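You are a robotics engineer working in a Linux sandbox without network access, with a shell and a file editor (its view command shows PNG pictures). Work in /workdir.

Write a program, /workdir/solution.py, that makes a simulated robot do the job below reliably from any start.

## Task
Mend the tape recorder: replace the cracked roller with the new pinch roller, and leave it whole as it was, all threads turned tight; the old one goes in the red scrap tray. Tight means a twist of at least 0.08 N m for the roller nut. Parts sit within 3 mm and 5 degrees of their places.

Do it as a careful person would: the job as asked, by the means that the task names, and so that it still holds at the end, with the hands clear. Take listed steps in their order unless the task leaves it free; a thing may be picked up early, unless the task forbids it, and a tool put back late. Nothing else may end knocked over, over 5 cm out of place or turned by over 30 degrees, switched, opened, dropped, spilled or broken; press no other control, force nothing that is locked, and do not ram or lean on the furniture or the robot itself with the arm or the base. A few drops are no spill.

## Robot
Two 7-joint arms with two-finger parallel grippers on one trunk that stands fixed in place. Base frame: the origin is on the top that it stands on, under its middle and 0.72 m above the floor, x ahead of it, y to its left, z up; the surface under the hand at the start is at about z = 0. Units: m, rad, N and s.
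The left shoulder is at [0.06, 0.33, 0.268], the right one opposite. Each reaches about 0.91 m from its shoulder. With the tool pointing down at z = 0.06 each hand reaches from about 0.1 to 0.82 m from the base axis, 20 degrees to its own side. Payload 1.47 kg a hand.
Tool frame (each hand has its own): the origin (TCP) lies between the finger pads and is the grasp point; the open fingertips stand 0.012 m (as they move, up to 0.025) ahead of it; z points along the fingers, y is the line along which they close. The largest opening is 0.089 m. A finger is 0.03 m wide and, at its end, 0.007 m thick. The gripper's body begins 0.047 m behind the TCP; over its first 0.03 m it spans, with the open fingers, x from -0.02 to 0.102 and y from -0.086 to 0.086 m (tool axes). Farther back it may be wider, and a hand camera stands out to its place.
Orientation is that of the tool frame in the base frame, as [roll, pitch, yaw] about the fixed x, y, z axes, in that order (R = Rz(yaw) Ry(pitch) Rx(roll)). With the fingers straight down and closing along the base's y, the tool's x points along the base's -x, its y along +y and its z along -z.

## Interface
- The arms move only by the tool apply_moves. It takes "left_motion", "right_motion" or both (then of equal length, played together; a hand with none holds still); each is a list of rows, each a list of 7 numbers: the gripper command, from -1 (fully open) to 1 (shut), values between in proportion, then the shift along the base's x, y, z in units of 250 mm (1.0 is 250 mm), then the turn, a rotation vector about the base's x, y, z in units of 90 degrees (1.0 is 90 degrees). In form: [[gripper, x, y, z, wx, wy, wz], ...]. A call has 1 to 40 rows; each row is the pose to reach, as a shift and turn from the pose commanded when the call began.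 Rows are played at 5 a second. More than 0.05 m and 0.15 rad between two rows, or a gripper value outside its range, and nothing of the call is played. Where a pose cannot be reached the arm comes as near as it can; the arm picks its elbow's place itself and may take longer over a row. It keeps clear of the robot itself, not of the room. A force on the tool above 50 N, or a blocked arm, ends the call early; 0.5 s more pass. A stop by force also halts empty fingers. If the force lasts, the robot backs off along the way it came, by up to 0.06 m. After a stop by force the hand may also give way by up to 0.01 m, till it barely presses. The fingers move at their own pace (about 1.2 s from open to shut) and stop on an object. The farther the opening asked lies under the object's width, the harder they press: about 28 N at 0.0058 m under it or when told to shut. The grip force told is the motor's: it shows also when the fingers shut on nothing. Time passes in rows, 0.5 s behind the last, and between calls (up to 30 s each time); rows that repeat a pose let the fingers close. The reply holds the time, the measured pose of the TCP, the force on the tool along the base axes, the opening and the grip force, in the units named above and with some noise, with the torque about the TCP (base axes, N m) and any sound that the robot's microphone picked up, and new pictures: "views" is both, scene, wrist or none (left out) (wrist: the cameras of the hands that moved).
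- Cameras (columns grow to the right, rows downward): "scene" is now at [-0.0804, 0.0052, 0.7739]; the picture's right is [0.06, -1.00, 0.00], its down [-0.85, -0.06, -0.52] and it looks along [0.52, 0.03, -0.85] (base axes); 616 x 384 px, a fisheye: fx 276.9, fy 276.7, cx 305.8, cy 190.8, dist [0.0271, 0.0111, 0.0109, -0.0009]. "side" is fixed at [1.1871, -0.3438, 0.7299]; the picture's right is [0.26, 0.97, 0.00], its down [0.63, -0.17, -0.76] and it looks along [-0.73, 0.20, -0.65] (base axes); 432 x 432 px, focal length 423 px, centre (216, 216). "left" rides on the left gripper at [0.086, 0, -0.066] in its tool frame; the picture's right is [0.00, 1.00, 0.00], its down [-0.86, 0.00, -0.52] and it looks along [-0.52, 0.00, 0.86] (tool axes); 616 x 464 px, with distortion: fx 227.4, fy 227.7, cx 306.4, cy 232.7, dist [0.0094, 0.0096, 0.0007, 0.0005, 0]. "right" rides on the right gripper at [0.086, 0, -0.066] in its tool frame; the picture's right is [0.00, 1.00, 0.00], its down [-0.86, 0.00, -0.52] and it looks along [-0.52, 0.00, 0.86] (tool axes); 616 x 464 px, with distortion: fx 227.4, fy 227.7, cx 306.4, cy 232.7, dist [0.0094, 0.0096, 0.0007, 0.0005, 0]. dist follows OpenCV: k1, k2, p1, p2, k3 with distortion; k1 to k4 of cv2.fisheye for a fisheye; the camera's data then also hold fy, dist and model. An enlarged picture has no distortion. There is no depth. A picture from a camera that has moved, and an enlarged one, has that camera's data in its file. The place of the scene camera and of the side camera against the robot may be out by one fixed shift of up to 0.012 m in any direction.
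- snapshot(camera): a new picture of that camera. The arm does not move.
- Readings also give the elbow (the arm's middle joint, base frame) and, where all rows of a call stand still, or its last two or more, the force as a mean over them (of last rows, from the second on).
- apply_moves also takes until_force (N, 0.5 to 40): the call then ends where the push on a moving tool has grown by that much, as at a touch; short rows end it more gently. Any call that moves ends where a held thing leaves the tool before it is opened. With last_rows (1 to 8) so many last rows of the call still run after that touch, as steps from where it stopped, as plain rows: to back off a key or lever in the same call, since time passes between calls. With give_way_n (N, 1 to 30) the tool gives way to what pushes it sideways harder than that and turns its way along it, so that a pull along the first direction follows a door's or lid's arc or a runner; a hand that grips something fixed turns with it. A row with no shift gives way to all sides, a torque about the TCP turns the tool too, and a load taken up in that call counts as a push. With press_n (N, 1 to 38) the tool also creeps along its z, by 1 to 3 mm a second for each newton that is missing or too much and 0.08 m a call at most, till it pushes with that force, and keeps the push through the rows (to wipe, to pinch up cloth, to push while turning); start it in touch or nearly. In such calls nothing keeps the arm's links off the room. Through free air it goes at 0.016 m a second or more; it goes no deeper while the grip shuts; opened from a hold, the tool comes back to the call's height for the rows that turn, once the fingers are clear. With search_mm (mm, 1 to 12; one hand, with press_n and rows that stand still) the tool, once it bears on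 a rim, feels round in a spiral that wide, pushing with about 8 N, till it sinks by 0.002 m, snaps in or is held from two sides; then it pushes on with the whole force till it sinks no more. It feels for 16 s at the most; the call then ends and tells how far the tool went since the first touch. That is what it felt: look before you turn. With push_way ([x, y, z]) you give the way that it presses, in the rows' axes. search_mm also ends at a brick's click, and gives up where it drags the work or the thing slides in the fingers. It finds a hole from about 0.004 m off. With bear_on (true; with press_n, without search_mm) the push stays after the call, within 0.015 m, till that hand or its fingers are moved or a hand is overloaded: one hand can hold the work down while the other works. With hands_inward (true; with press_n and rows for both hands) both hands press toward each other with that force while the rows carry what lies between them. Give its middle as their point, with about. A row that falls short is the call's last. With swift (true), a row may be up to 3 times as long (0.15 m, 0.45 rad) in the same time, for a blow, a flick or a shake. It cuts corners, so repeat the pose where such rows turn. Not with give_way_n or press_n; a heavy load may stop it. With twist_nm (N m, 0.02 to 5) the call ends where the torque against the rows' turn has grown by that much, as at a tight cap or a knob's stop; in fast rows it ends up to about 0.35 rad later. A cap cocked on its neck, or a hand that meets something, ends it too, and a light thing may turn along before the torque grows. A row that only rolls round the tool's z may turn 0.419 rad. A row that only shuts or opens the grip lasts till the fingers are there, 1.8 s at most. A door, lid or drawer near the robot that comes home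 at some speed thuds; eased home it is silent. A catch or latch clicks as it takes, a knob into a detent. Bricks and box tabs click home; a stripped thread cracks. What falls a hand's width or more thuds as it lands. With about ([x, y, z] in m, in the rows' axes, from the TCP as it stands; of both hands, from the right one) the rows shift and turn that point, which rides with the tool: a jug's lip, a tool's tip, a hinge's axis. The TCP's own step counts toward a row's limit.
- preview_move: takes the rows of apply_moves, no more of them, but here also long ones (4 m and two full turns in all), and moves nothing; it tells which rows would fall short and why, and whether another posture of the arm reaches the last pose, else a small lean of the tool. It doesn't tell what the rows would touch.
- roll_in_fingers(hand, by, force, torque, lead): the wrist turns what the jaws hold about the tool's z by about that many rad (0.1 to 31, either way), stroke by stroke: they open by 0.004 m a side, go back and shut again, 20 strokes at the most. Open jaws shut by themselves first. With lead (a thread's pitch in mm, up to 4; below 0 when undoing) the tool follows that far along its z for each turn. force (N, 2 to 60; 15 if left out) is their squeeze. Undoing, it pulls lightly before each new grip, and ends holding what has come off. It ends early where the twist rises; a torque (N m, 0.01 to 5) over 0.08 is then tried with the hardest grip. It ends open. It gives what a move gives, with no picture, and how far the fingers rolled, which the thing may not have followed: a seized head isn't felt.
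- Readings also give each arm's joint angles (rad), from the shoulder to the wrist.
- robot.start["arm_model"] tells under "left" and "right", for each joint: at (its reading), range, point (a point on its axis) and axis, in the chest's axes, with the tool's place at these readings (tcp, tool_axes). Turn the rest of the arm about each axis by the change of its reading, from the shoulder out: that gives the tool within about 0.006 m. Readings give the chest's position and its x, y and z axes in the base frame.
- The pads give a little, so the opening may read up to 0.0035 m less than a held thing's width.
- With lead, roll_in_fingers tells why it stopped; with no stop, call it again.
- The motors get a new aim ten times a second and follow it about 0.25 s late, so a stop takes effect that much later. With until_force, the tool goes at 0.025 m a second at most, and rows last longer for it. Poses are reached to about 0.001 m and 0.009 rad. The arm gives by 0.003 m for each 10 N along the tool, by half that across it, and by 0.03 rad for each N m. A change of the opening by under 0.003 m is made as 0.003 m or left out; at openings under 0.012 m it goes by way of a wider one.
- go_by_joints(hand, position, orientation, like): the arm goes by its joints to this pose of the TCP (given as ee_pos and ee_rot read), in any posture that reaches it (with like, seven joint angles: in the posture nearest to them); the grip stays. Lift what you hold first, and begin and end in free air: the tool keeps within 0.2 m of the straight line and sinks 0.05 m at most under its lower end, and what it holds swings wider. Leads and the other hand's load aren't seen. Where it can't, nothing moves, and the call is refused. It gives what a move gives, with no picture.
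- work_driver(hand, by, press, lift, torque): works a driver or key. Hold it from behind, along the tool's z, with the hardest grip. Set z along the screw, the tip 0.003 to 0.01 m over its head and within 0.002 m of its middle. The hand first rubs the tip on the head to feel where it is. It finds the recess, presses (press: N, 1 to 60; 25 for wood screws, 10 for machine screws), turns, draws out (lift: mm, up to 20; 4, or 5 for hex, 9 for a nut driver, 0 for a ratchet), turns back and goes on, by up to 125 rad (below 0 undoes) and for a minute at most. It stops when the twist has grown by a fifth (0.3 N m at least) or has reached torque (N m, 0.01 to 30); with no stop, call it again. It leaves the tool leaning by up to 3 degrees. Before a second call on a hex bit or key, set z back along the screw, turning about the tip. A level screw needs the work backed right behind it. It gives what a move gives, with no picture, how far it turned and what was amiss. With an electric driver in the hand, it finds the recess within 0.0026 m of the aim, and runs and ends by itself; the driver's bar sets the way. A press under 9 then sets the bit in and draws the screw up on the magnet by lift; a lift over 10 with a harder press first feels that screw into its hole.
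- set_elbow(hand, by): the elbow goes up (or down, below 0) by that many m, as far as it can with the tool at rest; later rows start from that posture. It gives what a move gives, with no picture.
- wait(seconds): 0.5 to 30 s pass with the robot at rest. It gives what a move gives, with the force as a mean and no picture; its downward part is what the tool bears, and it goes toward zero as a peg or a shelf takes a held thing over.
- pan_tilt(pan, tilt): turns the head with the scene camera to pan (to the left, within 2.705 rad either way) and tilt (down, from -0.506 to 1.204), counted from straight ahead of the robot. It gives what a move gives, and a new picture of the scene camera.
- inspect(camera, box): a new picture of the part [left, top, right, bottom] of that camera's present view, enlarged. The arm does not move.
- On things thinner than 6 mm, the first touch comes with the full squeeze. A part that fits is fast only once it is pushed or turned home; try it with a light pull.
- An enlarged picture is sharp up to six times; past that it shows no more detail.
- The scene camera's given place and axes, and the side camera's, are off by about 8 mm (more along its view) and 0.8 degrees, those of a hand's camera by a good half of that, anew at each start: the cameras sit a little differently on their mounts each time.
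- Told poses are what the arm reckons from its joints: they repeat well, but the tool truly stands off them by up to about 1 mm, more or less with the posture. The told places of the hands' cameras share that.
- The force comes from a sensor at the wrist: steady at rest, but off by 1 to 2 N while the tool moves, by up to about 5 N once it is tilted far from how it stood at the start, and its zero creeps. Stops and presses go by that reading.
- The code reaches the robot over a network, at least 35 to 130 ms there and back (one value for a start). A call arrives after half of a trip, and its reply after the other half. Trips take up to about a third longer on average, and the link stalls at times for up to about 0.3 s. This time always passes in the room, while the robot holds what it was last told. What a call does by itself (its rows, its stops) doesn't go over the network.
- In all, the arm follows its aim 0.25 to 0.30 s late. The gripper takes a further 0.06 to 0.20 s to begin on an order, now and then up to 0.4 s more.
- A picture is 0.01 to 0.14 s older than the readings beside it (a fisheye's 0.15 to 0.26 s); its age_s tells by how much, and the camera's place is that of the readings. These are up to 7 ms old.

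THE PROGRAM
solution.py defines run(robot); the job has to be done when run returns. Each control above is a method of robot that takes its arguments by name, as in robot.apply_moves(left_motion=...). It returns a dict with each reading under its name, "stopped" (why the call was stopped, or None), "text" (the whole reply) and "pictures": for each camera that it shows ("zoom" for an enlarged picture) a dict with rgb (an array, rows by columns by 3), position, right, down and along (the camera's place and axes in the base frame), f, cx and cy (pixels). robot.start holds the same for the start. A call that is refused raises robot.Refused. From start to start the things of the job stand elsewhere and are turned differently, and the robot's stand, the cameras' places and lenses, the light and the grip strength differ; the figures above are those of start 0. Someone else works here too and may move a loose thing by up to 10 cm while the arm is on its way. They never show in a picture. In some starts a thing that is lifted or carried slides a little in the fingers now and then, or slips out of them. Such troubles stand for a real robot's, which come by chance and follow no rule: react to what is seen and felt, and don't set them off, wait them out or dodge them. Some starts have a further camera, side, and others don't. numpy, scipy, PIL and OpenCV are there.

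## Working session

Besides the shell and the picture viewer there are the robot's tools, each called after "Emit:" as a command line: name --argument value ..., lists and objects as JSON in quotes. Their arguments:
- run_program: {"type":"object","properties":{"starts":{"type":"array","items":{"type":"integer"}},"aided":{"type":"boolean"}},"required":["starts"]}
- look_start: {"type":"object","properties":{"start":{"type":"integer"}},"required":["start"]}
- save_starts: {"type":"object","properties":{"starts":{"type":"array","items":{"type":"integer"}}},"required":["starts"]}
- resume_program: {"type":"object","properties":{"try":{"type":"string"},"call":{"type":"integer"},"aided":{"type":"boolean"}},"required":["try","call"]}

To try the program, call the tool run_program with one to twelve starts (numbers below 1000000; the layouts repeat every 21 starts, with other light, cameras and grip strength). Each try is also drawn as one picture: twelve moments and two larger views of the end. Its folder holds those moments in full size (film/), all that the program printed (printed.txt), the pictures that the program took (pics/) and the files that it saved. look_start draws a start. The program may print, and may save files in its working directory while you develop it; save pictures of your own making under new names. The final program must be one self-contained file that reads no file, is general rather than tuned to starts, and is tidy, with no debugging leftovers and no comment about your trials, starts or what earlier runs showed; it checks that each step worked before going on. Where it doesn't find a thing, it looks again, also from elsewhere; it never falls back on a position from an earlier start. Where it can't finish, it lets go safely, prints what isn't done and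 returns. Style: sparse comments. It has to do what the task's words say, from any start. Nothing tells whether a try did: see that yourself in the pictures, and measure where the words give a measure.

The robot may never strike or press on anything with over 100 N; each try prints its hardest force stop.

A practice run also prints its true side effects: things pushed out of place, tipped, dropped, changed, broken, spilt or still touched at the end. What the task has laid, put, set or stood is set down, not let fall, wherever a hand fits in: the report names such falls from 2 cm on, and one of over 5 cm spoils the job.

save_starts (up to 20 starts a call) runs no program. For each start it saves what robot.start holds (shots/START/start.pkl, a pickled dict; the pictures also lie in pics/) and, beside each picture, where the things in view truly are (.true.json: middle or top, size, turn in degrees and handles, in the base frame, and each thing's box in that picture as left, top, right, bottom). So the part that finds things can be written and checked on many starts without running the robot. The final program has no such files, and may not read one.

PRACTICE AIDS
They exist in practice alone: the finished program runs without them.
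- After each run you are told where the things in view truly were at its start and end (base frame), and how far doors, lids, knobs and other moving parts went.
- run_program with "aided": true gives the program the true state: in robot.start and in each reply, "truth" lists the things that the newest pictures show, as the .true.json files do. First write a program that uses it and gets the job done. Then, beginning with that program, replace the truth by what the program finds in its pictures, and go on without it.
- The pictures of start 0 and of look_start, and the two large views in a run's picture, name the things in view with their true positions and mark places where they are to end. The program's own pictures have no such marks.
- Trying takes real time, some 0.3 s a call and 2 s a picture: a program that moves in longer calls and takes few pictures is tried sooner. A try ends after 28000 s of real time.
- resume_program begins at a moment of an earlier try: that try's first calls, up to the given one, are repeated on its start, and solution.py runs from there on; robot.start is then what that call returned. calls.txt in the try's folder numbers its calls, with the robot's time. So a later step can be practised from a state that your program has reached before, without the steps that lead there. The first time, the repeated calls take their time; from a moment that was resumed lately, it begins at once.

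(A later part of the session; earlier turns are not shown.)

Emit:
run_program --starts '[200,201,202,203,204,205,206,207,208,209,210,211]' --aided true

```text
start 200: the program ran to its end; ended at 1047 s after 1238 calls; force stops 0; side effects: none; picture: runs/027_start200/film.png
truly, at the start (base frame, m): tape recorder middle [0.379, 0.05, 0.061], turned 47.0 degrees; pinch roller middle [0.277, -0.149, 0.014], turned 47.0 degrees; head cover middle [0.422, 0.011, 0.101], turned 47.0 degrees; red scrap tray inside top [0.574, 0.203, 0.012], turned 47.0 degrees; repair board middle [0.379, 0.05, 0.004], turned 47.0 degrees; red scrap tray middle [0.574, 0.203, 0.019], turned 47.0 degrees
truly, at the end (base frame, m): tape recorder middle [0.379, 0.05, 0.061], turned 47.0 degrees; pinch roller middle [0.277, -0.149, 0.014], turned 47.0 degrees; roller nut middle [0.449, 0.035, 0.108], turned 47.0 degrees; head cover middle [0.439, 0.069, 0.113], turned 44.0 degrees; cracked roller middle [0.449, 0.035, 0.095], turned 47.0 degrees; red scrap tray inside top [0.574, 0.203, 0.012], turned 47.0 degrees

start 201: the program ran to its end; ended at 419 s after 162 calls; force stops 2, the hardest at 56 N; side effects: reel worn was dropped, not set down; picture: runs/027_start201/film.png
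truly, at the start (base frame, m): tape recorder middle [0.553, -0.116, 0.061], turned 130.0 degrees; pinch roller middle [0.738, -0.241, 0.014], turned 130.0 degrees; head cover middle [0.597, -0.078, 0.101], turned 130.0 degrees; red scrap tray inside top [0.424, 0.097, 0.012], turned 130.0 degrees; red scrap tray middle [0.424, 0.097, 0.019], turned 130.0 degrees; repair board middle [0.553, -0.116, 0.004], turned 130.0 degrees; recorder leaflet middle [0.355, -0.505, 0.107], turned 120.0 degrees
truly, at the end (base frame, m): tape recorder middle [0.553, -0.116, 0.061], turned 130.0 degrees; pinch roller middle [0.738, -0.241, 0.014], turned 130.0 degrees; roller nut middle [0.516, -0.009, 0.089], turned 11.0 degrees; head cover middle [0.338, 0.024, 0.026], turned -50.0 degrees; cracked roller middle [0.488, 0.046, 0.014], turned -64.0 degrees; red scrap tray inside top [0.424, 0.098, 0.012], turned 131.0 degrees; recorder leaflet middle [0.355, -0.505, 0.107], turned 120.0 degrees
truly, parts that move: white carton left bottom flap turns from 90 (shut) to 0 (open) degrees: 0 at the start, 0 to 0 on the way, 0 at the end; white carton back bottom flap turns from 90 (shut) to 0 (open) degrees: 0 at the start, 0 to 0 on the way, 0 at the end; white carton front bottom flap turns from 90 (shut) to 0 (open) degrees: 0 at the start, 0 to 0 on the way, 0 at the end

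start 202: the program ran to its end; ended at 751 s after 296 calls; force stops 0; side effects: none; picture: runs/027_start202/film.png
truly, at the start (base frame, m): tape recorder middle [0.507, 0.002, 0.061], turned 170.0 degrees; pinch roller middle [0.729, 0.025, 0.014], turned 170.0 degrees; head cover middle [0.517, 0.059, 0.101], turned 170.0 degrees; red scrap tray inside top [0.272, 0.083, 0.012], turned 170.0 degrees; red scrap tray middle [0.272, 0.083, 0.019], turned 170.0 degrees; repair board middle [0.507, 0.002, 0.004], turned 170.0 degrees
truly, at the end (base frame, m): tape recorder middle [0.507, 0.003, 0.061], turned 170.0 degrees; pinch roller middle [0.482, 0.07, 0.095], turned 130.0 degrees; roller nut middle [0.482, 0.07, 0.108], turned -85.0 degrees; head cover middle [0.517, 0.06, 0.101], turned 170.0 degrees; cracked roller middle [0.27, 0.052, 0.018], turned -27.0 degrees; red scrap tray inside top [0.273, 0.079, 0.012], turned 170.0 degrees
truly, parts that move: white carton back bottom flap turns from 90 (shut) to 0 (open) degrees: 0 at the start, 0 to 0 on the way, 0 at the end; white carton front bottom flap turns from 90 (shut) to 0 (open) degrees: 0 at the start, 0 to 0 on the way, 0 at the end; white carton left bottom flap turns from 90 (shut) to 0 (open) degrees: 0 at the start, 0 to 0 on the way, 0 at the end

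start 203: the program ran to its end; ended at 695 s after 251 calls; force stops 0; side effects: reel worn was dropped, not set down; picture: runs/027_start203/film.png
truly, at the start (base frame, m): tape recorder middle [0.513, -0.018, 0.061], turned -172.0 degrees; pinch roller middle [0.717, 0.072, 0.014], turned -172.0 degrees; head cover middle [0.504, 0.04, 0.101], turned -172.0 degrees; red scrap tray inside top [0.264, -0.013, 0.012], turned -172.0 degrees; red scrap tray middle [0.264, -0.013, 0.019], turned -172.0 degrees; repair board middle [0.513, -0.018, 0.004], turned -172.0 degrees
truly, at the end (base frame, m): tape recorder middle [0.513, -0.018, 0.061], turned -172.0 degrees; pinch roller middle [0.469, 0.039, 0.095], turned -111.0 degrees; roller nut middle [0.468, 0.039, 0.108], turned 102.0 degrees; head cover middle [0.505, 0.04, 0.101], turned -172.0 degrees; cracked roller middle [0.285, 0.002, 0.018], turned 73.0 degrees; red scrap tray inside top [0.265, -0.013, 0.012], turned -172.0 degrees

start 204: the program ran to its end; ended at 668 s after 236 calls; force stops 0; side effects: reel worn was dropped, not set down; picture: runs/027_start204/film.png
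truly, at the start (base frame, m): tape recorder middle [0.444, 0.104, 0.061], turned -174.0 degrees; pinch roller middle [0.652, 0.185, 0.014], turned -174.0 degrees; head cover middle [0.438, 0.162, 0.101], turned -174.0 degrees; red scrap tray inside top [0.196, 0.119, 0.012], turned -174.0 degrees; repair board middle [0.444, 0.104, 0.004], turned -174.0 degrees; recorder leaflet middle [0.653, -0.265, 0.107], turned -173.0 degrees
truly, at the end (base frame, m): tape recorder middle [0.444, 0.104, 0.061], turned -174.0 degrees; pinch roller middle [0.402, 0.162, 0.095], turned 69.0 degrees; roller nut middle [0.402, 0.162, 0.108], turned -138.0 degrees; head cover middle [0.438, 0.162, 0.101], turned -174.0 degrees; cracked roller middle [0.231, 0.128, 0.018], turned -154.0 degrees; red scrap tray inside top [0.196, 0.119, 0.012], turned -174.0 degrees

start 205: the program ran to its end; ended at 625 s after 196 calls; force stops 0; side effects: none; picture: runs/027_start205/film.png
truly, at the start (base frame, m): tape recorder middle [0.442, 0.135, 0.061], turned -178.0 degrees; pinch roller middle [0.654, 0.204, 0.014], turned -178.0 degrees; head cover middle [0.44, 0.193, 0.101], turned -178.0 degrees; red scrap tray inside top [0.196, 0.165, 0.012], turned -178.0 degrees; repair board middle [0.442, 0.135, 0.004], turned -178.0 degrees; red scrap tray middle [0.196, 0.165, 0.019], turned -178.0 degrees; recorder leaflet middle [0.699, -0.23, 0.107], turned -155.0 degrees
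truly, at the end (base frame, m): tape recorder middle [0.442, 0.135, 0.061], turned -178.0 degrees; pinch roller middle [0.404, 0.195, 0.095], turned 118.0 degrees; roller nut middle [0.404, 0.195, 0.108], turned -73.0 degrees; head cover middle [0.44, 0.193, 0.101], turned -178.0 degrees; cracked roller middle [0.198, 0.163, 0.018], turned 170.0 degrees; red scrap tray inside top [0.196, 0.165, 0.012], turned -178.0 degrees
truly, parts that move: white carton left wall turns from 90 (shut) to 0 (open) degrees: 2 at the start, 2 to 2 on the way, 2 at the end; white carton left bottom flap turns from 90 (shut) to 0 (open) degrees: 0 at the start, 0 to 0 on the way, 0 at the end; white carton front bottom flap turns from 90 (shut) to 0 (open) degrees: 0 at the start, 0 to 0 on the way, 0 at the end; white carton back wall turns from 90 (shut) to 0 (open) degrees: 178 at the start, 178 to 178 on the way, 178 at the end; white carton back bottom flap turns from 90 (shut) to 0 (open) degrees: 0 at the start, 0 to 0 on the way, 0 at the end

start 206: the program ran to its end; ended at 305 s after 107 calls; force stops 0; side effects: none; picture: runs/027_start206/film.png
truly, at the start (base frame, m): tape recorder middle [0.492, 0.084, 0.061], turned 165.0 degrees; pinch roller middle [0.715, 0.085, 0.014], turned 165.0 degrees; head cover middle [0.507, 0.14, 0.101], turned 165.0 degrees; red scrap tray inside top [0.266, 0.187, 0.012], turned 165.0 degrees; red scrap tray middle [0.266, 0.187, 0.019], turned 165.0 degrees; repair board middle [0.492, 0.084, 0.004], turned 165.0 degrees
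truly, at the end (base frame, m): tape recorder middle [0.492, 0.084, 0.061], turned 165.0 degrees; pinch roller middle [0.715, 0.085, 0.014], turned 165.0 degrees; roller nut middle [0.402, 0.175, 0.089], turned -8.0 degrees; head cover middle [0.413, 0.113, 0.106], turned 169.0 degrees; cracked roller middle [0.474, 0.153, 0.095], turned 165.0 degrees; red scrap tray inside top [0.266, 0.187, 0.012], turned 165.0 degrees; red scrap tray middle [0.266, 0.187, 0.019], turned 165.0 degrees

start 207: the program ran to its end; ended at 931 s after 415 calls; force stops 0; side effects: none; picture: runs/027_start207/film.png
truly, at the start (base frame, m): tape recorder middle [0.408, -0.149, 0.061], turned 140.0 degrees; pinch roller middle [0.611, -0.242, 0.014], turned 140.0 degrees; head cover middle [0.446, -0.104, 0.101], turned 140.0 degrees; red scrap tray inside top [0.248, 0.041, 0.012], turned 140.0 degrees; recorder leaflet middle [0.295, -0.461, 0.107], turned 119.0 degrees; repair board middle [0.408, -0.149, 0.004], turned 140.0 degrees; red scrap tray middle [0.248, 0.041, 0.019], turned 140.0 degrees
truly, at the end (base frame, m): tape recorder middle [0.408, -0.149, 0.061], turned 140.0 degrees; pinch roller middle [0.421, -0.079, 0.095], turned -133.0 degrees; roller nut middle [0.421, -0.078, 0.108], turned 146.0 degrees; head cover middle [0.203, -0.058, 0.026], turned -33.0 degrees; cracked roller middle [0.248, 0.039, 0.018], turned -108.0 degrees; red scrap tray inside top [0.248, 0.041, 0.012], turned 140.0 degrees; recorder leaflet middle [0.313, -0.449, 0.107], turned 118.0 degrees
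truly, parts that move: white carton left wall turns from 90 (shut) to 0 (open) degrees: 2 at the start, 2 to 2 on the way, 2 at the end; white carton left bottom flap turns from 90 (shut) to 0 (open) degrees: 0 at the start, 0 to 0 on the way, 0 at the end

start 208: the program ran to its end; ended at 782 s after 325 calls; force stops 0; side effects: reel worn was dropped, not set down; picture: runs/027_start208/film.png
truly, at the start (base frame, m): tape recorder middle [0.485, 0.128, 0.061], turned 176.0 degrees; pinch roller middle [0.704, 0.171, 0.014], turned 176.0 degrees; head cover middle [0.489, 0.186, 0.101], turned 176.0 degrees; red scrap tray inside top [0.244, 0.188, 0.012], turned 176.0 degrees; repair board middle [0.485, 0.129, 0.004], turned 176.0 degrees; red scrap tray middle [0.244, 0.188, 0.019], turned 176.0 degrees; recorder leaflet middle [0.694, -0.26, 0.107], turned 160.0 degrees
truly, at the end (base frame, m): tape recorder middle [0.485, 0.129, 0.061], turned 176.0 degrees; pinch roller middle [0.454, 0.193, 0.095], turned -114.0 degrees; roller nut middle [0.454, 0.193, 0.108], turned 130.0 degrees; head cover middle [0.297, 0.297, 0.024], turned -144.0 degrees; cracked roller middle [0.264, 0.191, 0.018], turned 80.0 degrees; red scrap tray inside top [0.244, 0.188, 0.012], turned 175.0 degrees; red scrap tray middle [0.244, 0.188, 0.019], turned 175.0 degrees
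truly, parts that move: white carton front bottom flap turns from 90 (shut) to 0 (open) degrees: 0 at the start, 0 to 0 on the way, 0 at the end; white carton left bottom flap turns from 90 (shut) to 0 (open) degrees: 0 at the start, 0 to 0 on the way, 0 at the end; white carton back bottom flap turns from 90 (shut) to 0 (open) degrees: 0 at the start, 0 to 0 on the way, 0 at the end

start 209: the program ran to its end; ended at 151 s after 116 calls; force stops 0; side effects: none; picture: runs/027_start209/film.png
truly, at the start (base frame, m): tape recorder middle [0.471, 0.081, 0.061], turned 171.0 degrees; pinch roller middle [0.693, 0.107, 0.014], turned 171.0 degrees; head cover middle [0.48, 0.138, 0.101], turned 171.0 degrees; red scrap tray inside top [0.235, 0.157, 0.012], turned 171.0 degrees; red scrap tray middle [0.235, 0.157, 0.019], turned 171.0 degrees; repair board middle [0.471, 0.081, 0.004], turned 171.0 degrees
truly, at the end (base frame, m): tape recorder middle [0.471, 0.081, 0.061], turned 171.0 degrees; pinch roller middle [0.693, 0.108, 0.014], turned 171.0 degrees; head cover middle [0.48, 0.138, 0.101], turned 171.0 degrees; red scrap tray inside top [0.235, 0.157, 0.012], turned 171.0 degrees

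start 210: the program ran to its end; ended at 730 s after 267 calls; force stops 0; side effects: reel worn was dropped, not set down; picture: runs/027_start210/film.png
truly, at the start (base frame, m): tape recorder middle [0.513, -0.146, 0.061], turned 140.0 degrees; pinch roller middle [0.716, -0.238, 0.014], turned 140.0 degrees; head cover middle [0.55, -0.102, 0.101], turned 140.0 degrees; red scrap tray inside top [0.35, 0.042, 0.012], turned 140.0 degrees; red scrap tray middle [0.35, 0.042, 0.019], turned 140.0 degrees; repair board middle [0.513, -0.146, 0.004], turned 140.0 degrees; recorder leaflet middle [0.391, -0.496, 0.107], turned 134.0 degrees
truly, at the end (base frame, m): tape recorder middle [0.513, -0.146, 0.061], turned 140.0 degrees; pinch roller middle [0.525, -0.075, 0.095], turned 124.0 degrees; roller nut middle [0.525, -0.076, 0.108], turned 7.0 degrees; head cover middle [0.55, -0.102, 0.101], turned 140.0 degrees; cracked roller middle [0.364, 0.024, 0.018], turned 163.0 degrees; red scrap tray inside top [0.345, 0.036, 0.012], turned 140.0 degrees; recorder leaflet middle [0.391, -0.496, 0.107], turned 134.0 degrees

start 211: the program ran to its end; ended at 755 s after 315 calls; force stops 0; side effects: none; picture: runs/027_start211/film.png
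truly, at the start (base frame, m): tape recorder middle [0.466, 0.133, 0.061], turned 174.0 degrees; pinch roller middle [0.686, 0.172, 0.014], turned 174.0 degrees; head cover middle [0.472, 0.191, 0.101], turned 174.0 degrees; red scrap tray inside top [0.226, 0.197, 0.012], turned 174.0 degrees; repair board middle [0.466, 0.133, 0.004], turned 174.0 degrees; recorder leaflet middle [0.579, -0.248, 0.107], turned 163.0 degrees; red scrap tray middle [0.226, 0.197, 0.019], turned 174.0 degrees
truly, at the end (base frame, m): tape recorder middle [0.466, 0.133, 0.061], turned 174.0 degrees; pinch roller middle [0.437, 0.198, 0.095], turned -140.0 degrees; roller nut middle [0.437, 0.198, 0.108], turned 111.0 degrees; head cover middle [0.263, 0.113, 0.064], turned -158.0 degrees; cracked roller middle [0.233, 0.199, 0.018], turned -48.0 degrees; red scrap tray inside top [0.226, 0.197, 0.012], turned 174.0 degrees; recorder leaflet middle [0.579, -0.248, 0.107], turned 163.0 degrees; red scrap tray middle [0.226, 0.197, 0.019], turned 174.0 degrees
```

```bash
cd /workdir; for d in runs/027_*; do echo "== $d $(grep -c '^done' $d/printed.txt) done $(grep real $d/printed.txt)"; grep -n -E "DROP|setback|NOT DONE|Traceback|Error" $d/printed.txt | grep -v "slipped out" | cut -c1-160 | head -24; done
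```

```text
== runs/027_start200 3 done real 2466
33:DROP head cover row 3 of 20 [([0.039, -0.039, 0.124], 53, 61.0)]
337:setback: the nut is not on the spindle
644:setback: the cracked roller was not found
860:setback: the cracked roller was not found
1074:setback: the cracked roller was not found
1290:setback: the cracked roller was not found
1504:setback: the cracked roller was not found
1720:setback: the cracked roller was not found
1723:NOT DONE: put the cracked roller in the scrap tray
1724:NOT DONE: fit the new roller
1725:NOT DONE: screw the roller nut tight
1726:NOT DONE: press the head cover on
== runs/027_start201 3 done real 892
35:DROP head cover row 0 of 4 [([0.246, 0.074, 0.026], 0, -50.0)]
111:DROP cracked roller row 0 of 8 [([0.037, -0.061, 0.115], 23, 129.0)]
133:DROP cracked roller row 7 of 11 [([0.036, -0.061, 0.095], 0, 137.0)]
157:DROP cracked roller row 4 of 8 [([0.164, -0.055, 0.014], 180, -64.0)]
174:setback: the hand did not get to its place
184:setback: the fingers met something on their way round the cracked roller
193:setback: the hand did not get to its place
196:NOT DONE: put the cracked roller in the scrap tray
197:NOT DONE: fit the new roller
198:NOT DONE: screw the roller nut tight
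199:NOT DONE: press the head cover on
== runs/027_start202 7 done real 1409
32:DROP head cover row 6 of 9 [([0.204, 0.04, 0.062], 38, -168.0)]
89:DROP cracked roller row 3 of 8 [([0.12, -0.056, 0.095], 29, -168.0)]
141:DROP new roller row 11 of 16 [([-0.038, -0.067, 0.099], 36, 121.0)]
196:DROP roller nut row 0 of 4 [([0.105, -0.04, 0.089], 0, 1.0)]
232:DROP roller nut row 1 of 4 [([0.079, -0.046, 0.089], 0, -6.0)]
== runs/027_start203 7 done real 1281
31:DROP head cover row 3 of 11 [([0.001, -0.057, 0.102], 0, -171.0)]
51:setback: the head cover is not between the fingers
72:DROP head cover row 4 of 10 [([0.117, -0.011, 0.107], 12, -164.0)]
113:DROP head cover row 3 of 6 [([0.227, 0.071, 0.026], 0, -154.0)]
148:DROP roller nut row 8 of 20 [([0.067, -0.053, 0.091], 11, 155.0)]
177:DROP cracked roller row 16 of 20 [([0.223, -0.051, 0.018], 0, 73.0)]
== runs/027_start204 7 done real 1239
29:DROP head cover row 0 of 10 [([0.001, -0.058, 0.101], 0, -174.0)]
32:setback: the hand did not get to its place
35:DROP head cover row 0 of 9 [([0.0, -0.052, 0.103], 3, -175.0)]
60:DROP head cover row 6 of 9 [([0.209, 0.045, 0.06], 35, -179.0)]
122:DROP cracked roller row 5 of 8 [([0.209, -0.046, 0.018], 0, -154.0)]
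151:DROP new roller row 7 of 12 [([-0.083, -0.063, 0.089], 0, 156.0)]
== runs/027_start205 7 done real 1242
132:DROP roller nut row 1 of 4 [([0.083, -0.044, 0.089], 0, -4.0)]
== runs/027_start206 2 done real 650
32:DROP head cover row 3 of 9 [([0.094, -0.013, 0.108], 11, 158.0)]
85:setback: the place for the roller nut is not free
95:setback: the place for the roller nut is not free
104:setback: the place for the roller nut is not free
112:setback: the place for the roller nut is not free
120:setback: the place for the roller nut is not free
128:setback: the place for the roller nut is not free
132:NOT DONE: take the roller nut off
133:NOT DONE: put the cracked roller in the scrap tray
134:NOT DONE: fit the new roller
135:NOT DONE: screw the roller nut tight
136:NOT DONE: press the head cover on
== runs/027_start207 6 done real 1837
35:DROP head cover row 16 of 20 [([0.21, 0.089, 0.026], 180, -147.0)]
105:DROP cracked roller row 4 of 8 [([0.174, -0.046, 0.014], 0, 160.0)]
159:DROP new roller row 3 of 11 [([-0.183, -0.057, 0.014], 0, 147.0)]
204:DROP roller nut row 0 of 4 [([0.107, -0.04, 0.089], 0, 155.0)]
368:setback: the head cover does not stay in one place
434:setback: the hand did not get to its place
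437:DROP head cover row 3 of 10 [([-0.041, 0.007, 0.112], 180, -61.0)]
498:setback: the head cover does not stay in one place
530:setback: the cover does not go over the heads
533:DROP head cover row 6 of 9 [([0.215, 0.064, 0.026], 180, -33.0)]
540:NOT DONE: press the head cover on
== runs/027_start208 6 done real 1356
31:DROP head cover row 0 of 9 [([0.0, -0.058, 0.102], 0, 176.0)]
56:DROP head cover row 3 of 9 [([0.092, -0.018, 0.115], 54, 171.0)]
92:DROP roller nut row 17 of 20 [([0.075, -0.047, 0.089], 0, 88.0)]
121:DROP cracked roller row 13 of 17 [([0.225, -0.045, 0.018], 0, 80.0)]
171:DROP roller nut row 1 of 12 [([0.075, -0.047, 0.088], 0, 79.0)]
193:DROP roller nut row 8 of 11 [([0.078, -0.048, 0.088], 180, -164.0)]
253:setback: the hand did not get to its place
274:setback: the hand fell short of its way
322:setback: the head cover does not stay in one place
329:setback: the hand did not get to its place
378:setback: the hand did not get to its place
421:setback: the head cover does not stay in one place
423:NOT DONE: press the head cover on
== runs/027_start209 1 done real 376
48:setback: the head cover does not stay in one place
63:setback: the fingers met something on their way round the head cover
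79:setback: the head cover is not between the fingers
95:setback: the head cover is not between the fingers
138:setback: the head cover does not stay in one place
151:setback: the head cover is not between the fingers
153:NOT DONE: take the head cover off
154:NOT DONE: take the roller nut off
155:NOT DONE: put the cracked roller in the scrap tray
156:NOT DONE: fit the new roller
157:NOT DONE: screw the roller nut tight
158:NOT DONE: press the head cover on
== runs/027_start210 7 done real 1418
34:DROP head cover row 0 of 4 [([0.245, 0.075, 0.026], 0, 140.0)]
110:DROP cracked roller row 5 of 8 [([0.222, -0.043, 0.018], 0, 163.0)]
139:DROP new roller row 7 of 11 [([-0.037, -0.094, 0.093], 160, 119.0)]
225:DROP head cover row 2 of 11 [([0.245, 0.072, 0.026], 0, 141.0)]
267:setback: the cover does not go over the heads
276:DROP head cover row 1 of 4 [([0.251, 0.077, 0.026], 0, -38.0)]
== runs/027_start211 6 done real 1341
32:DROP head cover row 0 of 9 [([-0.0, -0.059, 0.102], 0, 174.0)]
105:DROP cracked roller row 4 of 8 [([0.159, -0.055, 0.021], 33, -131.0)]
148:setback: the hand did not get to its place
149:DROP cracked roller row 0 of 3 [([0.238, -0.042, 0.018], 0, -48.0)]
179:DROP new roller row 7 of 11 [([-0.038, -0.095, 0.093], 160, -149.0)]
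200:DROP new roller row 0 of 10 [([-0.037, -0.094, 0.093], 161, -148.0)]
305:DROP head cover row 4 of 11 [([0.201, 0.039, 0.064], 40, -158.0)]
354:setback: the hand did not get to its place
366:setback: the hand did not get to its place
373:setback: the hand did not get to its place
380:setback: the hand did not get to its place
387:setback: the hand did not get to its place
389:NOT DONE: press the head cover on
```

```bash
cd /workdir && cat dev/mk.sh && wc -l dev/*.py && cat dev/a_vision.py
```

```text
#!/bin/sh
cd /workdir
if [ "$1" = final ]; then cat dev/a_vision.py dev/b_arm.py dev/c_job.py > solution.py; else cat dev/a_vision.py dev/b_arm.py dev/c_job.py dev/z_debug.py > solution.py; fi
python3 -c "import ast;ast.parse(open('/workdir/solution.py').read())" && wc -l solution.py
  412 dev/a_vision.py
  320 dev/a_vision_old.py
  116 dev/b_arm.py
   83 dev/ba.py
  590 dev/c_job.py
   20 dev/geo.py
   72 dev/lib.py
    9 dev/m.py
   17 dev/off.py
   13 dev/p1.py
   36 dev/t1.py
   40 dev/t2.py
   23 dev/t3.py
   20 dev/t4.py
   20 dev/t5.py
   93 dev/z_debug.py
 1884 total
"""Replace the pinch roller of a tape recorder with one hand and its camera.

Things are found by matching their edges to the pictures. The recorder's frame has its origin on
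the table under its middle, x toward the tray and y toward the reels. A part's frame has its origin
in the middle of its underside.
"""
from functools import cached_property
from itertools import product

import cv2
import numpy as np
from scipy.spatial.transform import Rotation

UP = np.array([0.0, 0.0, 1.0])
DEG = np.pi / 180


class Setback(Exception):
    """A step did not work and may be tried again."""


# ---------------------------------------------------------------- geometry

def spin(vector):
    return Rotation.from_rotvec(np.array(vector, float)).as_matrix()


def spin_of(matrix):
    return Rotation.from_matrix(matrix).as_rotvec()


def wrap(angle):
    return (angle + np.pi) % (2 * np.pi) - np.pi


def swing(a, b):
    """The least rotation vector that turns direction a into b."""
    axis = np.cross(a, b)
    return axis * np.arctan2(np.linalg.norm(axis), a @ b) / (np.linalg.norm(axis) + 1e-12)


class Pose:
    def __init__(self, p=(0, 0, 0), R=np.eye(3)):
        self.p, self.R = np.array(p, float), R

    def __matmul__(self, other):
        return Pose(self.at(other.p), self.R @ other.R)

    def inv(self):
        return Pose(-self.p @ self.R, self.R.T)

    def at(self, points):
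        return np.asarray(points) @ self.R.T + self.p

    def local(self, points):
        return (np.asarray(points) - self.p) @ self.R

    def moved(self, shift, turn=(0, 0, 0)):
        return Pose(self.p + shift, spin(turn) @ self.R)

    def raised(self, height):
        return Pose(self.p + height * UP, self.R)

    @property
    def yaw(self):
        return np.arctan2(self.R[1, 0], self.R[0, 0])

    @property
    def tilt(self):
        return np.arccos(min(1.0, abs(self.R[2, 2])))


def flat(x, y, z=0.0, yaw=0.0):
    return Pose((x, y, z), spin(yaw * UP))


def box(x, y, half_x, half_y, bottom, top):
    return np.array([[x - half_x, y - half_y, bottom], [x + half_x, y + half_y, top]])


def ring(x, y, z, radius, count, facing=0):
    """Edge samples, a row each: point, direction, and the normal of a side that must face us."""
    angle = (np.arange(count) + 0.5) * 2 * np.pi / count
    out = np.column_stack([np.cos(angle), np.sin(angle), 0 * angle])
    return np.hstack([[x, y, z] + radius * out, np.cross(UP, out), facing * out])


def rectangle(x, y, z, half_x, half_y, count_x, count_y, facing=0):
    rows = []
    for sign in (-1, 1):
        rows += [[x + t * half_x, y + sign * half_y, z, 1, 0, 0, 0, sign * facing, 0]
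                 for t in np.linspace(-0.85, 0.85, count_x)]
        rows += [[x + sign * half_x, y + t * half_y, z, 0, 1, 0, sign * facing, 0, 0]
                 for t in np.linspace(-0.8, 0.8, count_y)]
    return np.array(rows)


def placed(edges, pose):
    return np.hstack([pose.at(edges[:, :3]), edges[:, 3:6] @ pose.R.T, edges[:, 6:] @ pose.R.T])


def filled(corners, spacing):
    axes = [np.linspace(low, high, int((high - low) / spacing) + 2) for low, high in corners.T]
    return np.array(list(product(*axes)))


def distance_to_box(points, corners):
    """Below zero inside."""
    beyond = np.maximum(corners[0] - points, points - corners[1])
    return np.linalg.norm(np.maximum(beyond, 0), axis=-1) + np.minimum(beyond.max(-1), 0)


def apart(a, b):
    """The level distance between two poses."""
    return np.linalg.norm((a.p - b.p)[:2])


# ---------------------------------------------------------------- the things

class Part:
    """rim and core are the outer and inner edges of its top, foot those of its underside.

    tint tells it from a look-alike: points on it, and the range of their (red - blue) / (red + blue).
    """

    def __init__(self, name, size, rim, core=None, foot=None, tint=None):
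        self.name, (self.length, self.width, self.height) = name, size
        self.rim, self.core, self.tint = rim, rim if core is None else core, tint
        self.face = rim if core is None else np.vstack([rim, core])
        self.edges = self.face if foot is None else np.vstack([self.face, foot])
        self.round = self.length == self.width
        self.box = box(0, 0, self.length / 2, self.width / 2, 0, self.height)


def roller(name, warmth):
    return Part(name, (0.028, 0.028, 0.012), rim=ring(0, 0, 0.012, 0.014, 60),
                core=np.vstack([ring(0, 0, 0.012, 0.0065, 44), ring(0, 0, 0.012, 0.0028, 20)]),
                foot=ring(0, 0, 0, 0.014, 60, facing=1),
                tint=(ring(0, 0, 0.012, 0.0105, 30)[:, :3], *warmth))


OLD_ROLLER = roller("cracked roller", warmth=(0.2, 1))
NEW_ROLLER = roller("new roller", warmth=(-1, 0.2))
NUT = Part("roller nut", (0.022, 0.022, 0.012), rim=ring(0, 0, 0.012, 0.01062, 64),
           core=ring(0, 0, 0.012, 0.00282, 28), foot=ring(0, 0, 0, 0.0108, 40, facing=1))
COVER = Part("head cover", (0.131, 0.053, 0.036), rim=rectangle(0, 0, 0.036, 0.0655, 0.0264, 30, 20),
             core=np.vstack([rectangle(0, y, 0.0366, 0.0553, 0.0008, 8, 3) for y in (-0.006, 0, 0.006)]),
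             foot=rectangle(0, 0, 0, 0.0655, 0.0264, 12, 12, facing=1))
TRAY = Part("scrap tray", (0.11, 0.09, 0.022), rim=rectangle(0, 0, 0.022, 0.053, 0.043, 24, 20),
            tint=(rectangle(0, 0, 0.014, 0.049, 0.039, 10, 10)[:, :3], 0.25, 1))
TRAY_FLOOR = 0.004
TRAY_SOLIDS = ([box(0, 0, 0.055, 0.045, 0, TRAY_FLOOR)]
               + [box(x, 0, 0.003, 0.045, 0, 0.022) for x in (-0.052, 0.052)]
               + [box(0, y, 0.055, 0.003, 0, 0.022) for y in (-0.042, 0.042)])

BOARD_TOP, DECK_TOP, REEL_TOP = 0.008, 0.083, 0.094
THREAD_START, SPINDLE_TOP = 0.107, 0.114
COVER_SEAT = flat(0, -0.058, DECK_TOP)
ROLLER_SEAT = flat(0.036, -0.062, 0.089)
NUT_SEAT = flat(0.036, -0.062, 0.102)

DECK_EDGES = np.vstack([rectangle(0, 0, 0.0845, 0.138, 0.1178, 30, 30)]
                       + [ring(x, 0.05, REEL_TOP, 0.0634, 60) for x in (-0.0697, 0.0697)]
                       + [ring(x, -0.088, 0.092, 0.0118, 20) for x in (-0.1118, 0.1118)])
KEY_EDGES = np.vstack([rectangle(x, -0.106, 0.0877, 0.0115, 0.0088, 4, 4)
                       for x in (-0.039, -0.013, 0.013, 0.039)])
PLATE_EDGES = rectangle(0, -0.058, 0.0847, 0.063, 0.0239, 50, 24)
BOARD_EDGES = rectangle(0, 0, BOARD_TOP, 0.33, 0.13, 30, 14)

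CASE = box(0, 0, 0.145, 0.125, 0, DECK_TOP)
FITTINGS = [box(0, 0, 0.33, 0.13, 0, BOARD_TOP),
            box(0, -0.106, 0.051, 0.009, 0.08, 0.088),        # keys
            box(-0.038, -0.05, 0.018, 0.008, 0.08, 0.098),    # heads
            box(0.036, -0.043, 0.003, 0.003, 0.08, 0.1025)]   # capstan
for side in (-1, 1):
    FITTINGS += [box(side * 0.112, -0.088, 0.012, 0.012, 0.08, 0.092),
                 box(side * 0.07, 0.05, 0.005, 0.005, 0.08, 0.114),
                 box(side * 0.07, 0.05, 0.062, 0.04, 0.08, REEL_TOP),
                 box(side * 0.07, 0.05, 0.04, 0.062, 0.08, REEL_TOP)]


# ---------------------------------------------------------------- the hand's shape

FULL_GAP = 0.0888


def fingertip(gap):
    """How far the fingertips stand ahead of the TCP."""
    return np.interp(gap, [0, 0.022, 0.028, 0.04, 0.053, 0.07, 0.089],
                     [0.0243, 0.0254, 0.0252, 0.0242, 0.0226, 0.0189, 0.0124])


def finger_boxes(gap):
    tip, boxes = fingertip(gap), []
    for sign in (-1, 1):
        boxes += [box(0, sign * (gap / 2 + 0.004), 0.015, 0.004, -0.02, tip),
                  box(0, sign * (gap / 2 + 0.009), 0.016, 0.009, -0.04, tip - 0.018),
                  box(0, sign * (gap / 2 + 0.025), 0.008, 0.022, -0.075, tip - 0.045)]
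    return boxes


PALM = box(0, 0, 0.038, 0.055, -0.11, -0.047)
HAND_BOXES = [PALM, box(0.07, 0, 0.038, 0.014, -0.09, -0.055), box(-0.045, 0, 0.015, 0.025, -0.11, -0.075)]


def hand_points(gap):
    return np.vstack([filled(b, 0.007) for b in finger_boxes(gap)] + [filled(b, 0.014) for b in HAND_BOXES])


def open_gap(part):
    return part.width + (0.013 if part.round else 0.018)


def grasp(part, turn, lean):
    """The tool's pose in a part's frame. A leaning hand holds with its fingers' lower corners."""
    R = spin(turn * UP) @ spin((0, lean, 0)) @ np.diag([1.0, -1.0, -1.0])
    corner = np.clip(lean / (15 * DEG), -1, 1) * 0.01
    height = (0.0025 if part.round else 0.016) + (0.015 - abs(corner)) * np.sin(abs(lean))
    return Pose(height * UP - R @ (corner, 0, fingertip(part.width)), R)


# ---------------------------------------------------------------- seeing

GLARE = 220


def camera_pose(picture):
    return Pose(picture["position"], np.column_stack([picture["right"], picture["down"], picture["along"]]))


class View:
    """A picture. mount corrects the camera's told pose; blinds are (pose, box) that hide things."""

    def __init__(self, picture, mount=Pose(), blinds=(), told=None):
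        self.lens, self.mount, self.blinds = picture, mount, list(blinds)
        self.rgb = picture["rgb"].astype(np.float32)
        self.told = told or camera_pose(picture)

    @property
    def camera(self):
        return self.told @ self.mount

    def project(self, points):
        lens, q = self.lens, self.camera.local(points)
        depth = np.maximum(q[..., 2], 0.005)
        x, y = q[..., 0] / depth, q[..., 1] / depth
        r2, k = x * x + y * y + 1e-12, lens.get("dist")
        if lens.get("model") == "fisheye":
            angle = np.arctan(np.sqrt(r2))
            scale = angle * np.polyval([*k[::-1], 1], angle ** 2) / np.sqrt(r2)
            x, y = x * scale, y * scale
        elif k is not None:
            scale = np.polyval([k[4], k[1], k[0], 1], np.minimum(r2, 4))
            x, y = (x * scale + 2 * k[2] * x * y + k[3] * (r2 + 2 * x * x),
                    y * scale + 2 * k[3] * x * y + k[2] * (r2 + 2 * y * y))
        return np.stack([lens["cx"] + lens["f"] * x, lens["cy"] + lens.get("fy", lens["f"]) * y], -1)

    def pixel_at(self, point):
        return max(self.camera.local(point)[2], 0.02) / self.lens["f"]

    def in_frame(self, points):
        uv = self.project(points)
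        inside = ((uv > 4) & (uv < np.array(self.rgb.shape[1::-1]) - 5)).all(-1)
        return inside & (self.camera.local(points)[..., 2] > 0.02)

    def shows(self, points):
        seen = self.in_frame(points)
        for pose, corners in self.blinds:
            eye = pose.local(self.camera.p)
            ray = pose.local(points) - eye + 1e-12
            a, b = (corners[0] - eye) / ray, (corners[1] - eye) / ray
            enter, leave = np.minimum(a, b).max(-1), np.maximum(a, b).min(-1)
            seen &= ~((enter < leave) & (leave > 0) & (enter < 0.99))
        return seen

    def sample(self, image, uv):
        uv = np.clip(uv, -9, 9999).astype(np.float32)
        return cv2.remap(image, uv[..., 0], uv[..., 1], cv2.INTER_CUBIC, borderMode=cv2.BORDER_REPLICATE)

    def warmth(self, points):
        red, _, blue = np.median(self.sample(self.rgb, self.project(points)[None])[0], axis=0)
        return (red - blue) / (red + blue + 20)

    @cached_property
    def slopes(self):
        """The colour gradients and the level of their noise."""
        gx, gy = gradients(self.rgb, 1.0)
        return gx, gy, max(1.5, 2.5 * np.percentile(np.linalg.norm(gx, axis=2), 35))

    def edges_near(self, edges, reach):
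        """For edge samples in the base frame: which show, which are found, where, and their normals."""
        points = edges[:, :3]
        to_eye = self.camera.p - points
        facing = (edges[:, 6:] * to_eye).sum(1) / np.linalg.norm(to_eye, axis=1)
        shown = self.shows(points) & ((facing > 0.08) | ~edges[:, 6:].any(1))
        uv = self.project(points)
        along = self.project(points + 1e-4 * edges[:, 3:6]) - uv
        along /= np.linalg.norm(along, axis=1, keepdims=True) + 1e-12
        normal = along[:, ::-1] * [1, -1]
        offsets = np.arange(-reach - 0.5, reach + 0.6, 0.5)
        gx, gy, noise = self.slopes
        gx, gy = (self.sample(g, uv[:, None] + offsets[:, None] * normal[:, None]) for g in (gx, gy))
        cross, slant = (np.linalg.norm(gx * d[:, :1, None] + gy * d[:, 1:, None], axis=2)
                        for d in (normal, along))
        before, here, after = cross[:, :-2], cross[:, 1:-1], cross[:, 2:]
        peak = (here >= before) & (here > after) & (here > noise) & (here > 2.2 * slant[:, 1:-1])
        merit = peak * here / (here + 4 * noise) * np.exp(-0.5 * (offsets[1:-1] / reach) ** 2)
        best = np.arange(len(uv)), merit.argmax(1)
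        bend = np.minimum(before[best] - 2 * here[best] + after[best], -1e-6)
        offset = offsets[1:-1][best[1]] + np.clip(0.25 * (before[best] - after[best]) / bend, -0.5, 0.5)
        return shown, shown & (merit[best] > 0), uv + offset[:, None] * normal, normal

    def agreement(self, edges):
        """The share of the edge samples that are in sight, and the share of those that are found."""
        shown, found, uv, _ = self.edges_near(edges, 2.5)
        expected = self.project(edges[:, :3])
        found &= np.linalg.norm(uv - expected, axis=1) < 1.5
        shown &= found | (self.sample(self.rgb, expected[None])[0].min(1) < GLARE)
        return shown.mean(), found.sum() / max(shown.sum(), 1)

    def likeliest(self, edges, poses, blur, count):
        """Those poses at which the edges best follow the picture's, smeared over blur (m)."""
        gx, gy, noise = self.slopes
        field = doubled_angles(gx, gy, 4 * noise ** 2)
        field = cv2.GaussianBlur(field, (0, 0), blur / self.pixel_at(poses[0].p))
        world = np.array([placed(edges, pose) for pose in poses])
        uv = self.project(world[..., :3])
        along = self.project(world[..., :3] + 1e-4 * world[..., 3:6]) - uv
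        angle = 2 * np.arctan2(along[..., 1], along[..., 0])
        scores = (self.sample(field, uv) * np.stack([np.cos(angle), np.sin(angle)], -1)).sum((1, 2))
        return [poses[i] for i in np.argsort(-scores)[:count]]

    def edge_directions(self, centre, cells, cell):
        """The edges of the level plane round centre, as seen from above."""
        steps = np.arange(-cells, cells + 1) * cell
        x, y = np.meshgrid(steps, steps)
        points = centre + np.stack([x, y, 0 * x], -1)
        smooth = cv2.GaussianBlur(self.rgb, (0, 0), max(0.3, 0.45 * cell / self.pixel_at(centre)))
        gx, gy = gradients(self.sample(smooth, self.project(points)), 0.6)
        return doubled_angles(gx, gy, 40) * self.shows(points)[..., None]


def gradients(image, blur):
    smooth = cv2.GaussianBlur(image, (0, 0), blur)
    return cv2.Sobel(smooth, -1, 1, 0, scale=0.125), cv2.Sobel(smooth, -1, 0, 1, scale=0.125)


def doubled_angles(gx, gy, faint):
    """Edge directions as vectors at twice their angle, of unit length unless the edge is faint."""
    xx, yy, xy = (gx * gx).sum(2), (gy * gy).sum(2), (gx * gy).sum(2)
    return (np.dstack([yy - xx, -2 * xy]) / (xx + yy + faint)[..., None]).astype(np.float32)


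def sweep(view, edges, centre, radius, cell, yaws=(0.0,), count=1):
    """The best (score, pose) for a level thing within radius of centre."""
    centre = np.array(centre, float)
    span, size = int(radius / cell) + 1, int(np.hypot(edges[:, 0], edges[:, 1]).max() / cell) + 2
    scores = np.zeros((len(yaws), 2 * span + 1, 2 * span + 1), np.float32)
    layer = np.round(edges[:, 2] / (2 * cell))
    for level in np.unique(layer):
        group = edges[layer == level]
        field = view.edge_directions(centre + group[:, 2].mean() * UP, span + size, cell)
        for score, yaw in zip(scores, yaws):
            turned = placed(group, flat(0, 0, 0, yaw))
            column, row = np.round(turned[:, :2].T / cell).astype(int) + size
            angle = 2 * np.arctan2(turned[:, 4], turned[:, 3])
            stencil = np.zeros((2 * size + 1, 2 * size + 1, 2), np.float32)
            np.add.at(stencil, (row, column), np.column_stack([np.cos(angle), np.sin(angle)]))
            score += cv2.matchTemplate(field, stencil, cv2.TM_CCORR) / len(edges)
    found, near = [], min(size // 2, 12)
    for _ in range(count):
        k, row, column = np.unravel_index(scores.argmax(), scores.shape)
        place = centre + cell * np.array([column - span, row - span, 0])
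        found.append((scores[k, row, column], flat(*place, yaws[k])))
        scores[:, max(0, row - near):row + near + 1, max(0, column - near):column + near + 1] = -1
    return found


def fit(views, edges, pose, play, reach, mount_play=(0,) * 6):
    """Fit a pose to the pictures' edges, which lie up to reach (m) off.

    play tells how far each of its shifts and turns may be out. With mount_play the views' mount
    is fitted too.
    """
    play = np.array([*play, *mount_play], float)
    free, mount = np.flatnonzero(play), views[0].mount

    def apply(x):
        step = np.zeros(12)
        step[free] = x * play[free]
        if any(mount_play):
            for view in views:
                view.mount = mount @ Pose(step[6:9], spin(step[9:]))
        return pose.moved(step[:3], step[3:6])

    def misfit(x):
        points = apply(x).at(edges[:, :3])
        return np.concatenate([((view.project(points[found]) - uv[found]) * normal[found]).sum(1)
                               for view, (_, found, uv, normal) in zip(views, marks)])

    x, unit = np.zeros(len(free)), np.eye(len(free))
    widest = max(2.5, reach / views[0].pixel_at(pose.at(edges[:, :3].mean(0))))
    for pixels in [*np.geomspace(widest, 2.5, 5), 2.5]:
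        world = placed(edges, apply(x))
        marks = [view.edges_near(world, pixels) for view in views]
        for _ in range(3):
            r = misfit(x)
            slope = np.column_stack([(misfit(x + 1e-3 * e) - r) / 1e-3 for e in unit])
            spread = pixels / 4
            weight = 1 / (spread ** 2 + r ** 2) * min(1, 60 * len(views) / (len(r) + 1))
            x = x - np.linalg.solve(slope.T * weight @ slope + unit, slope.T * weight @ r + x)
    return apply(x)
```

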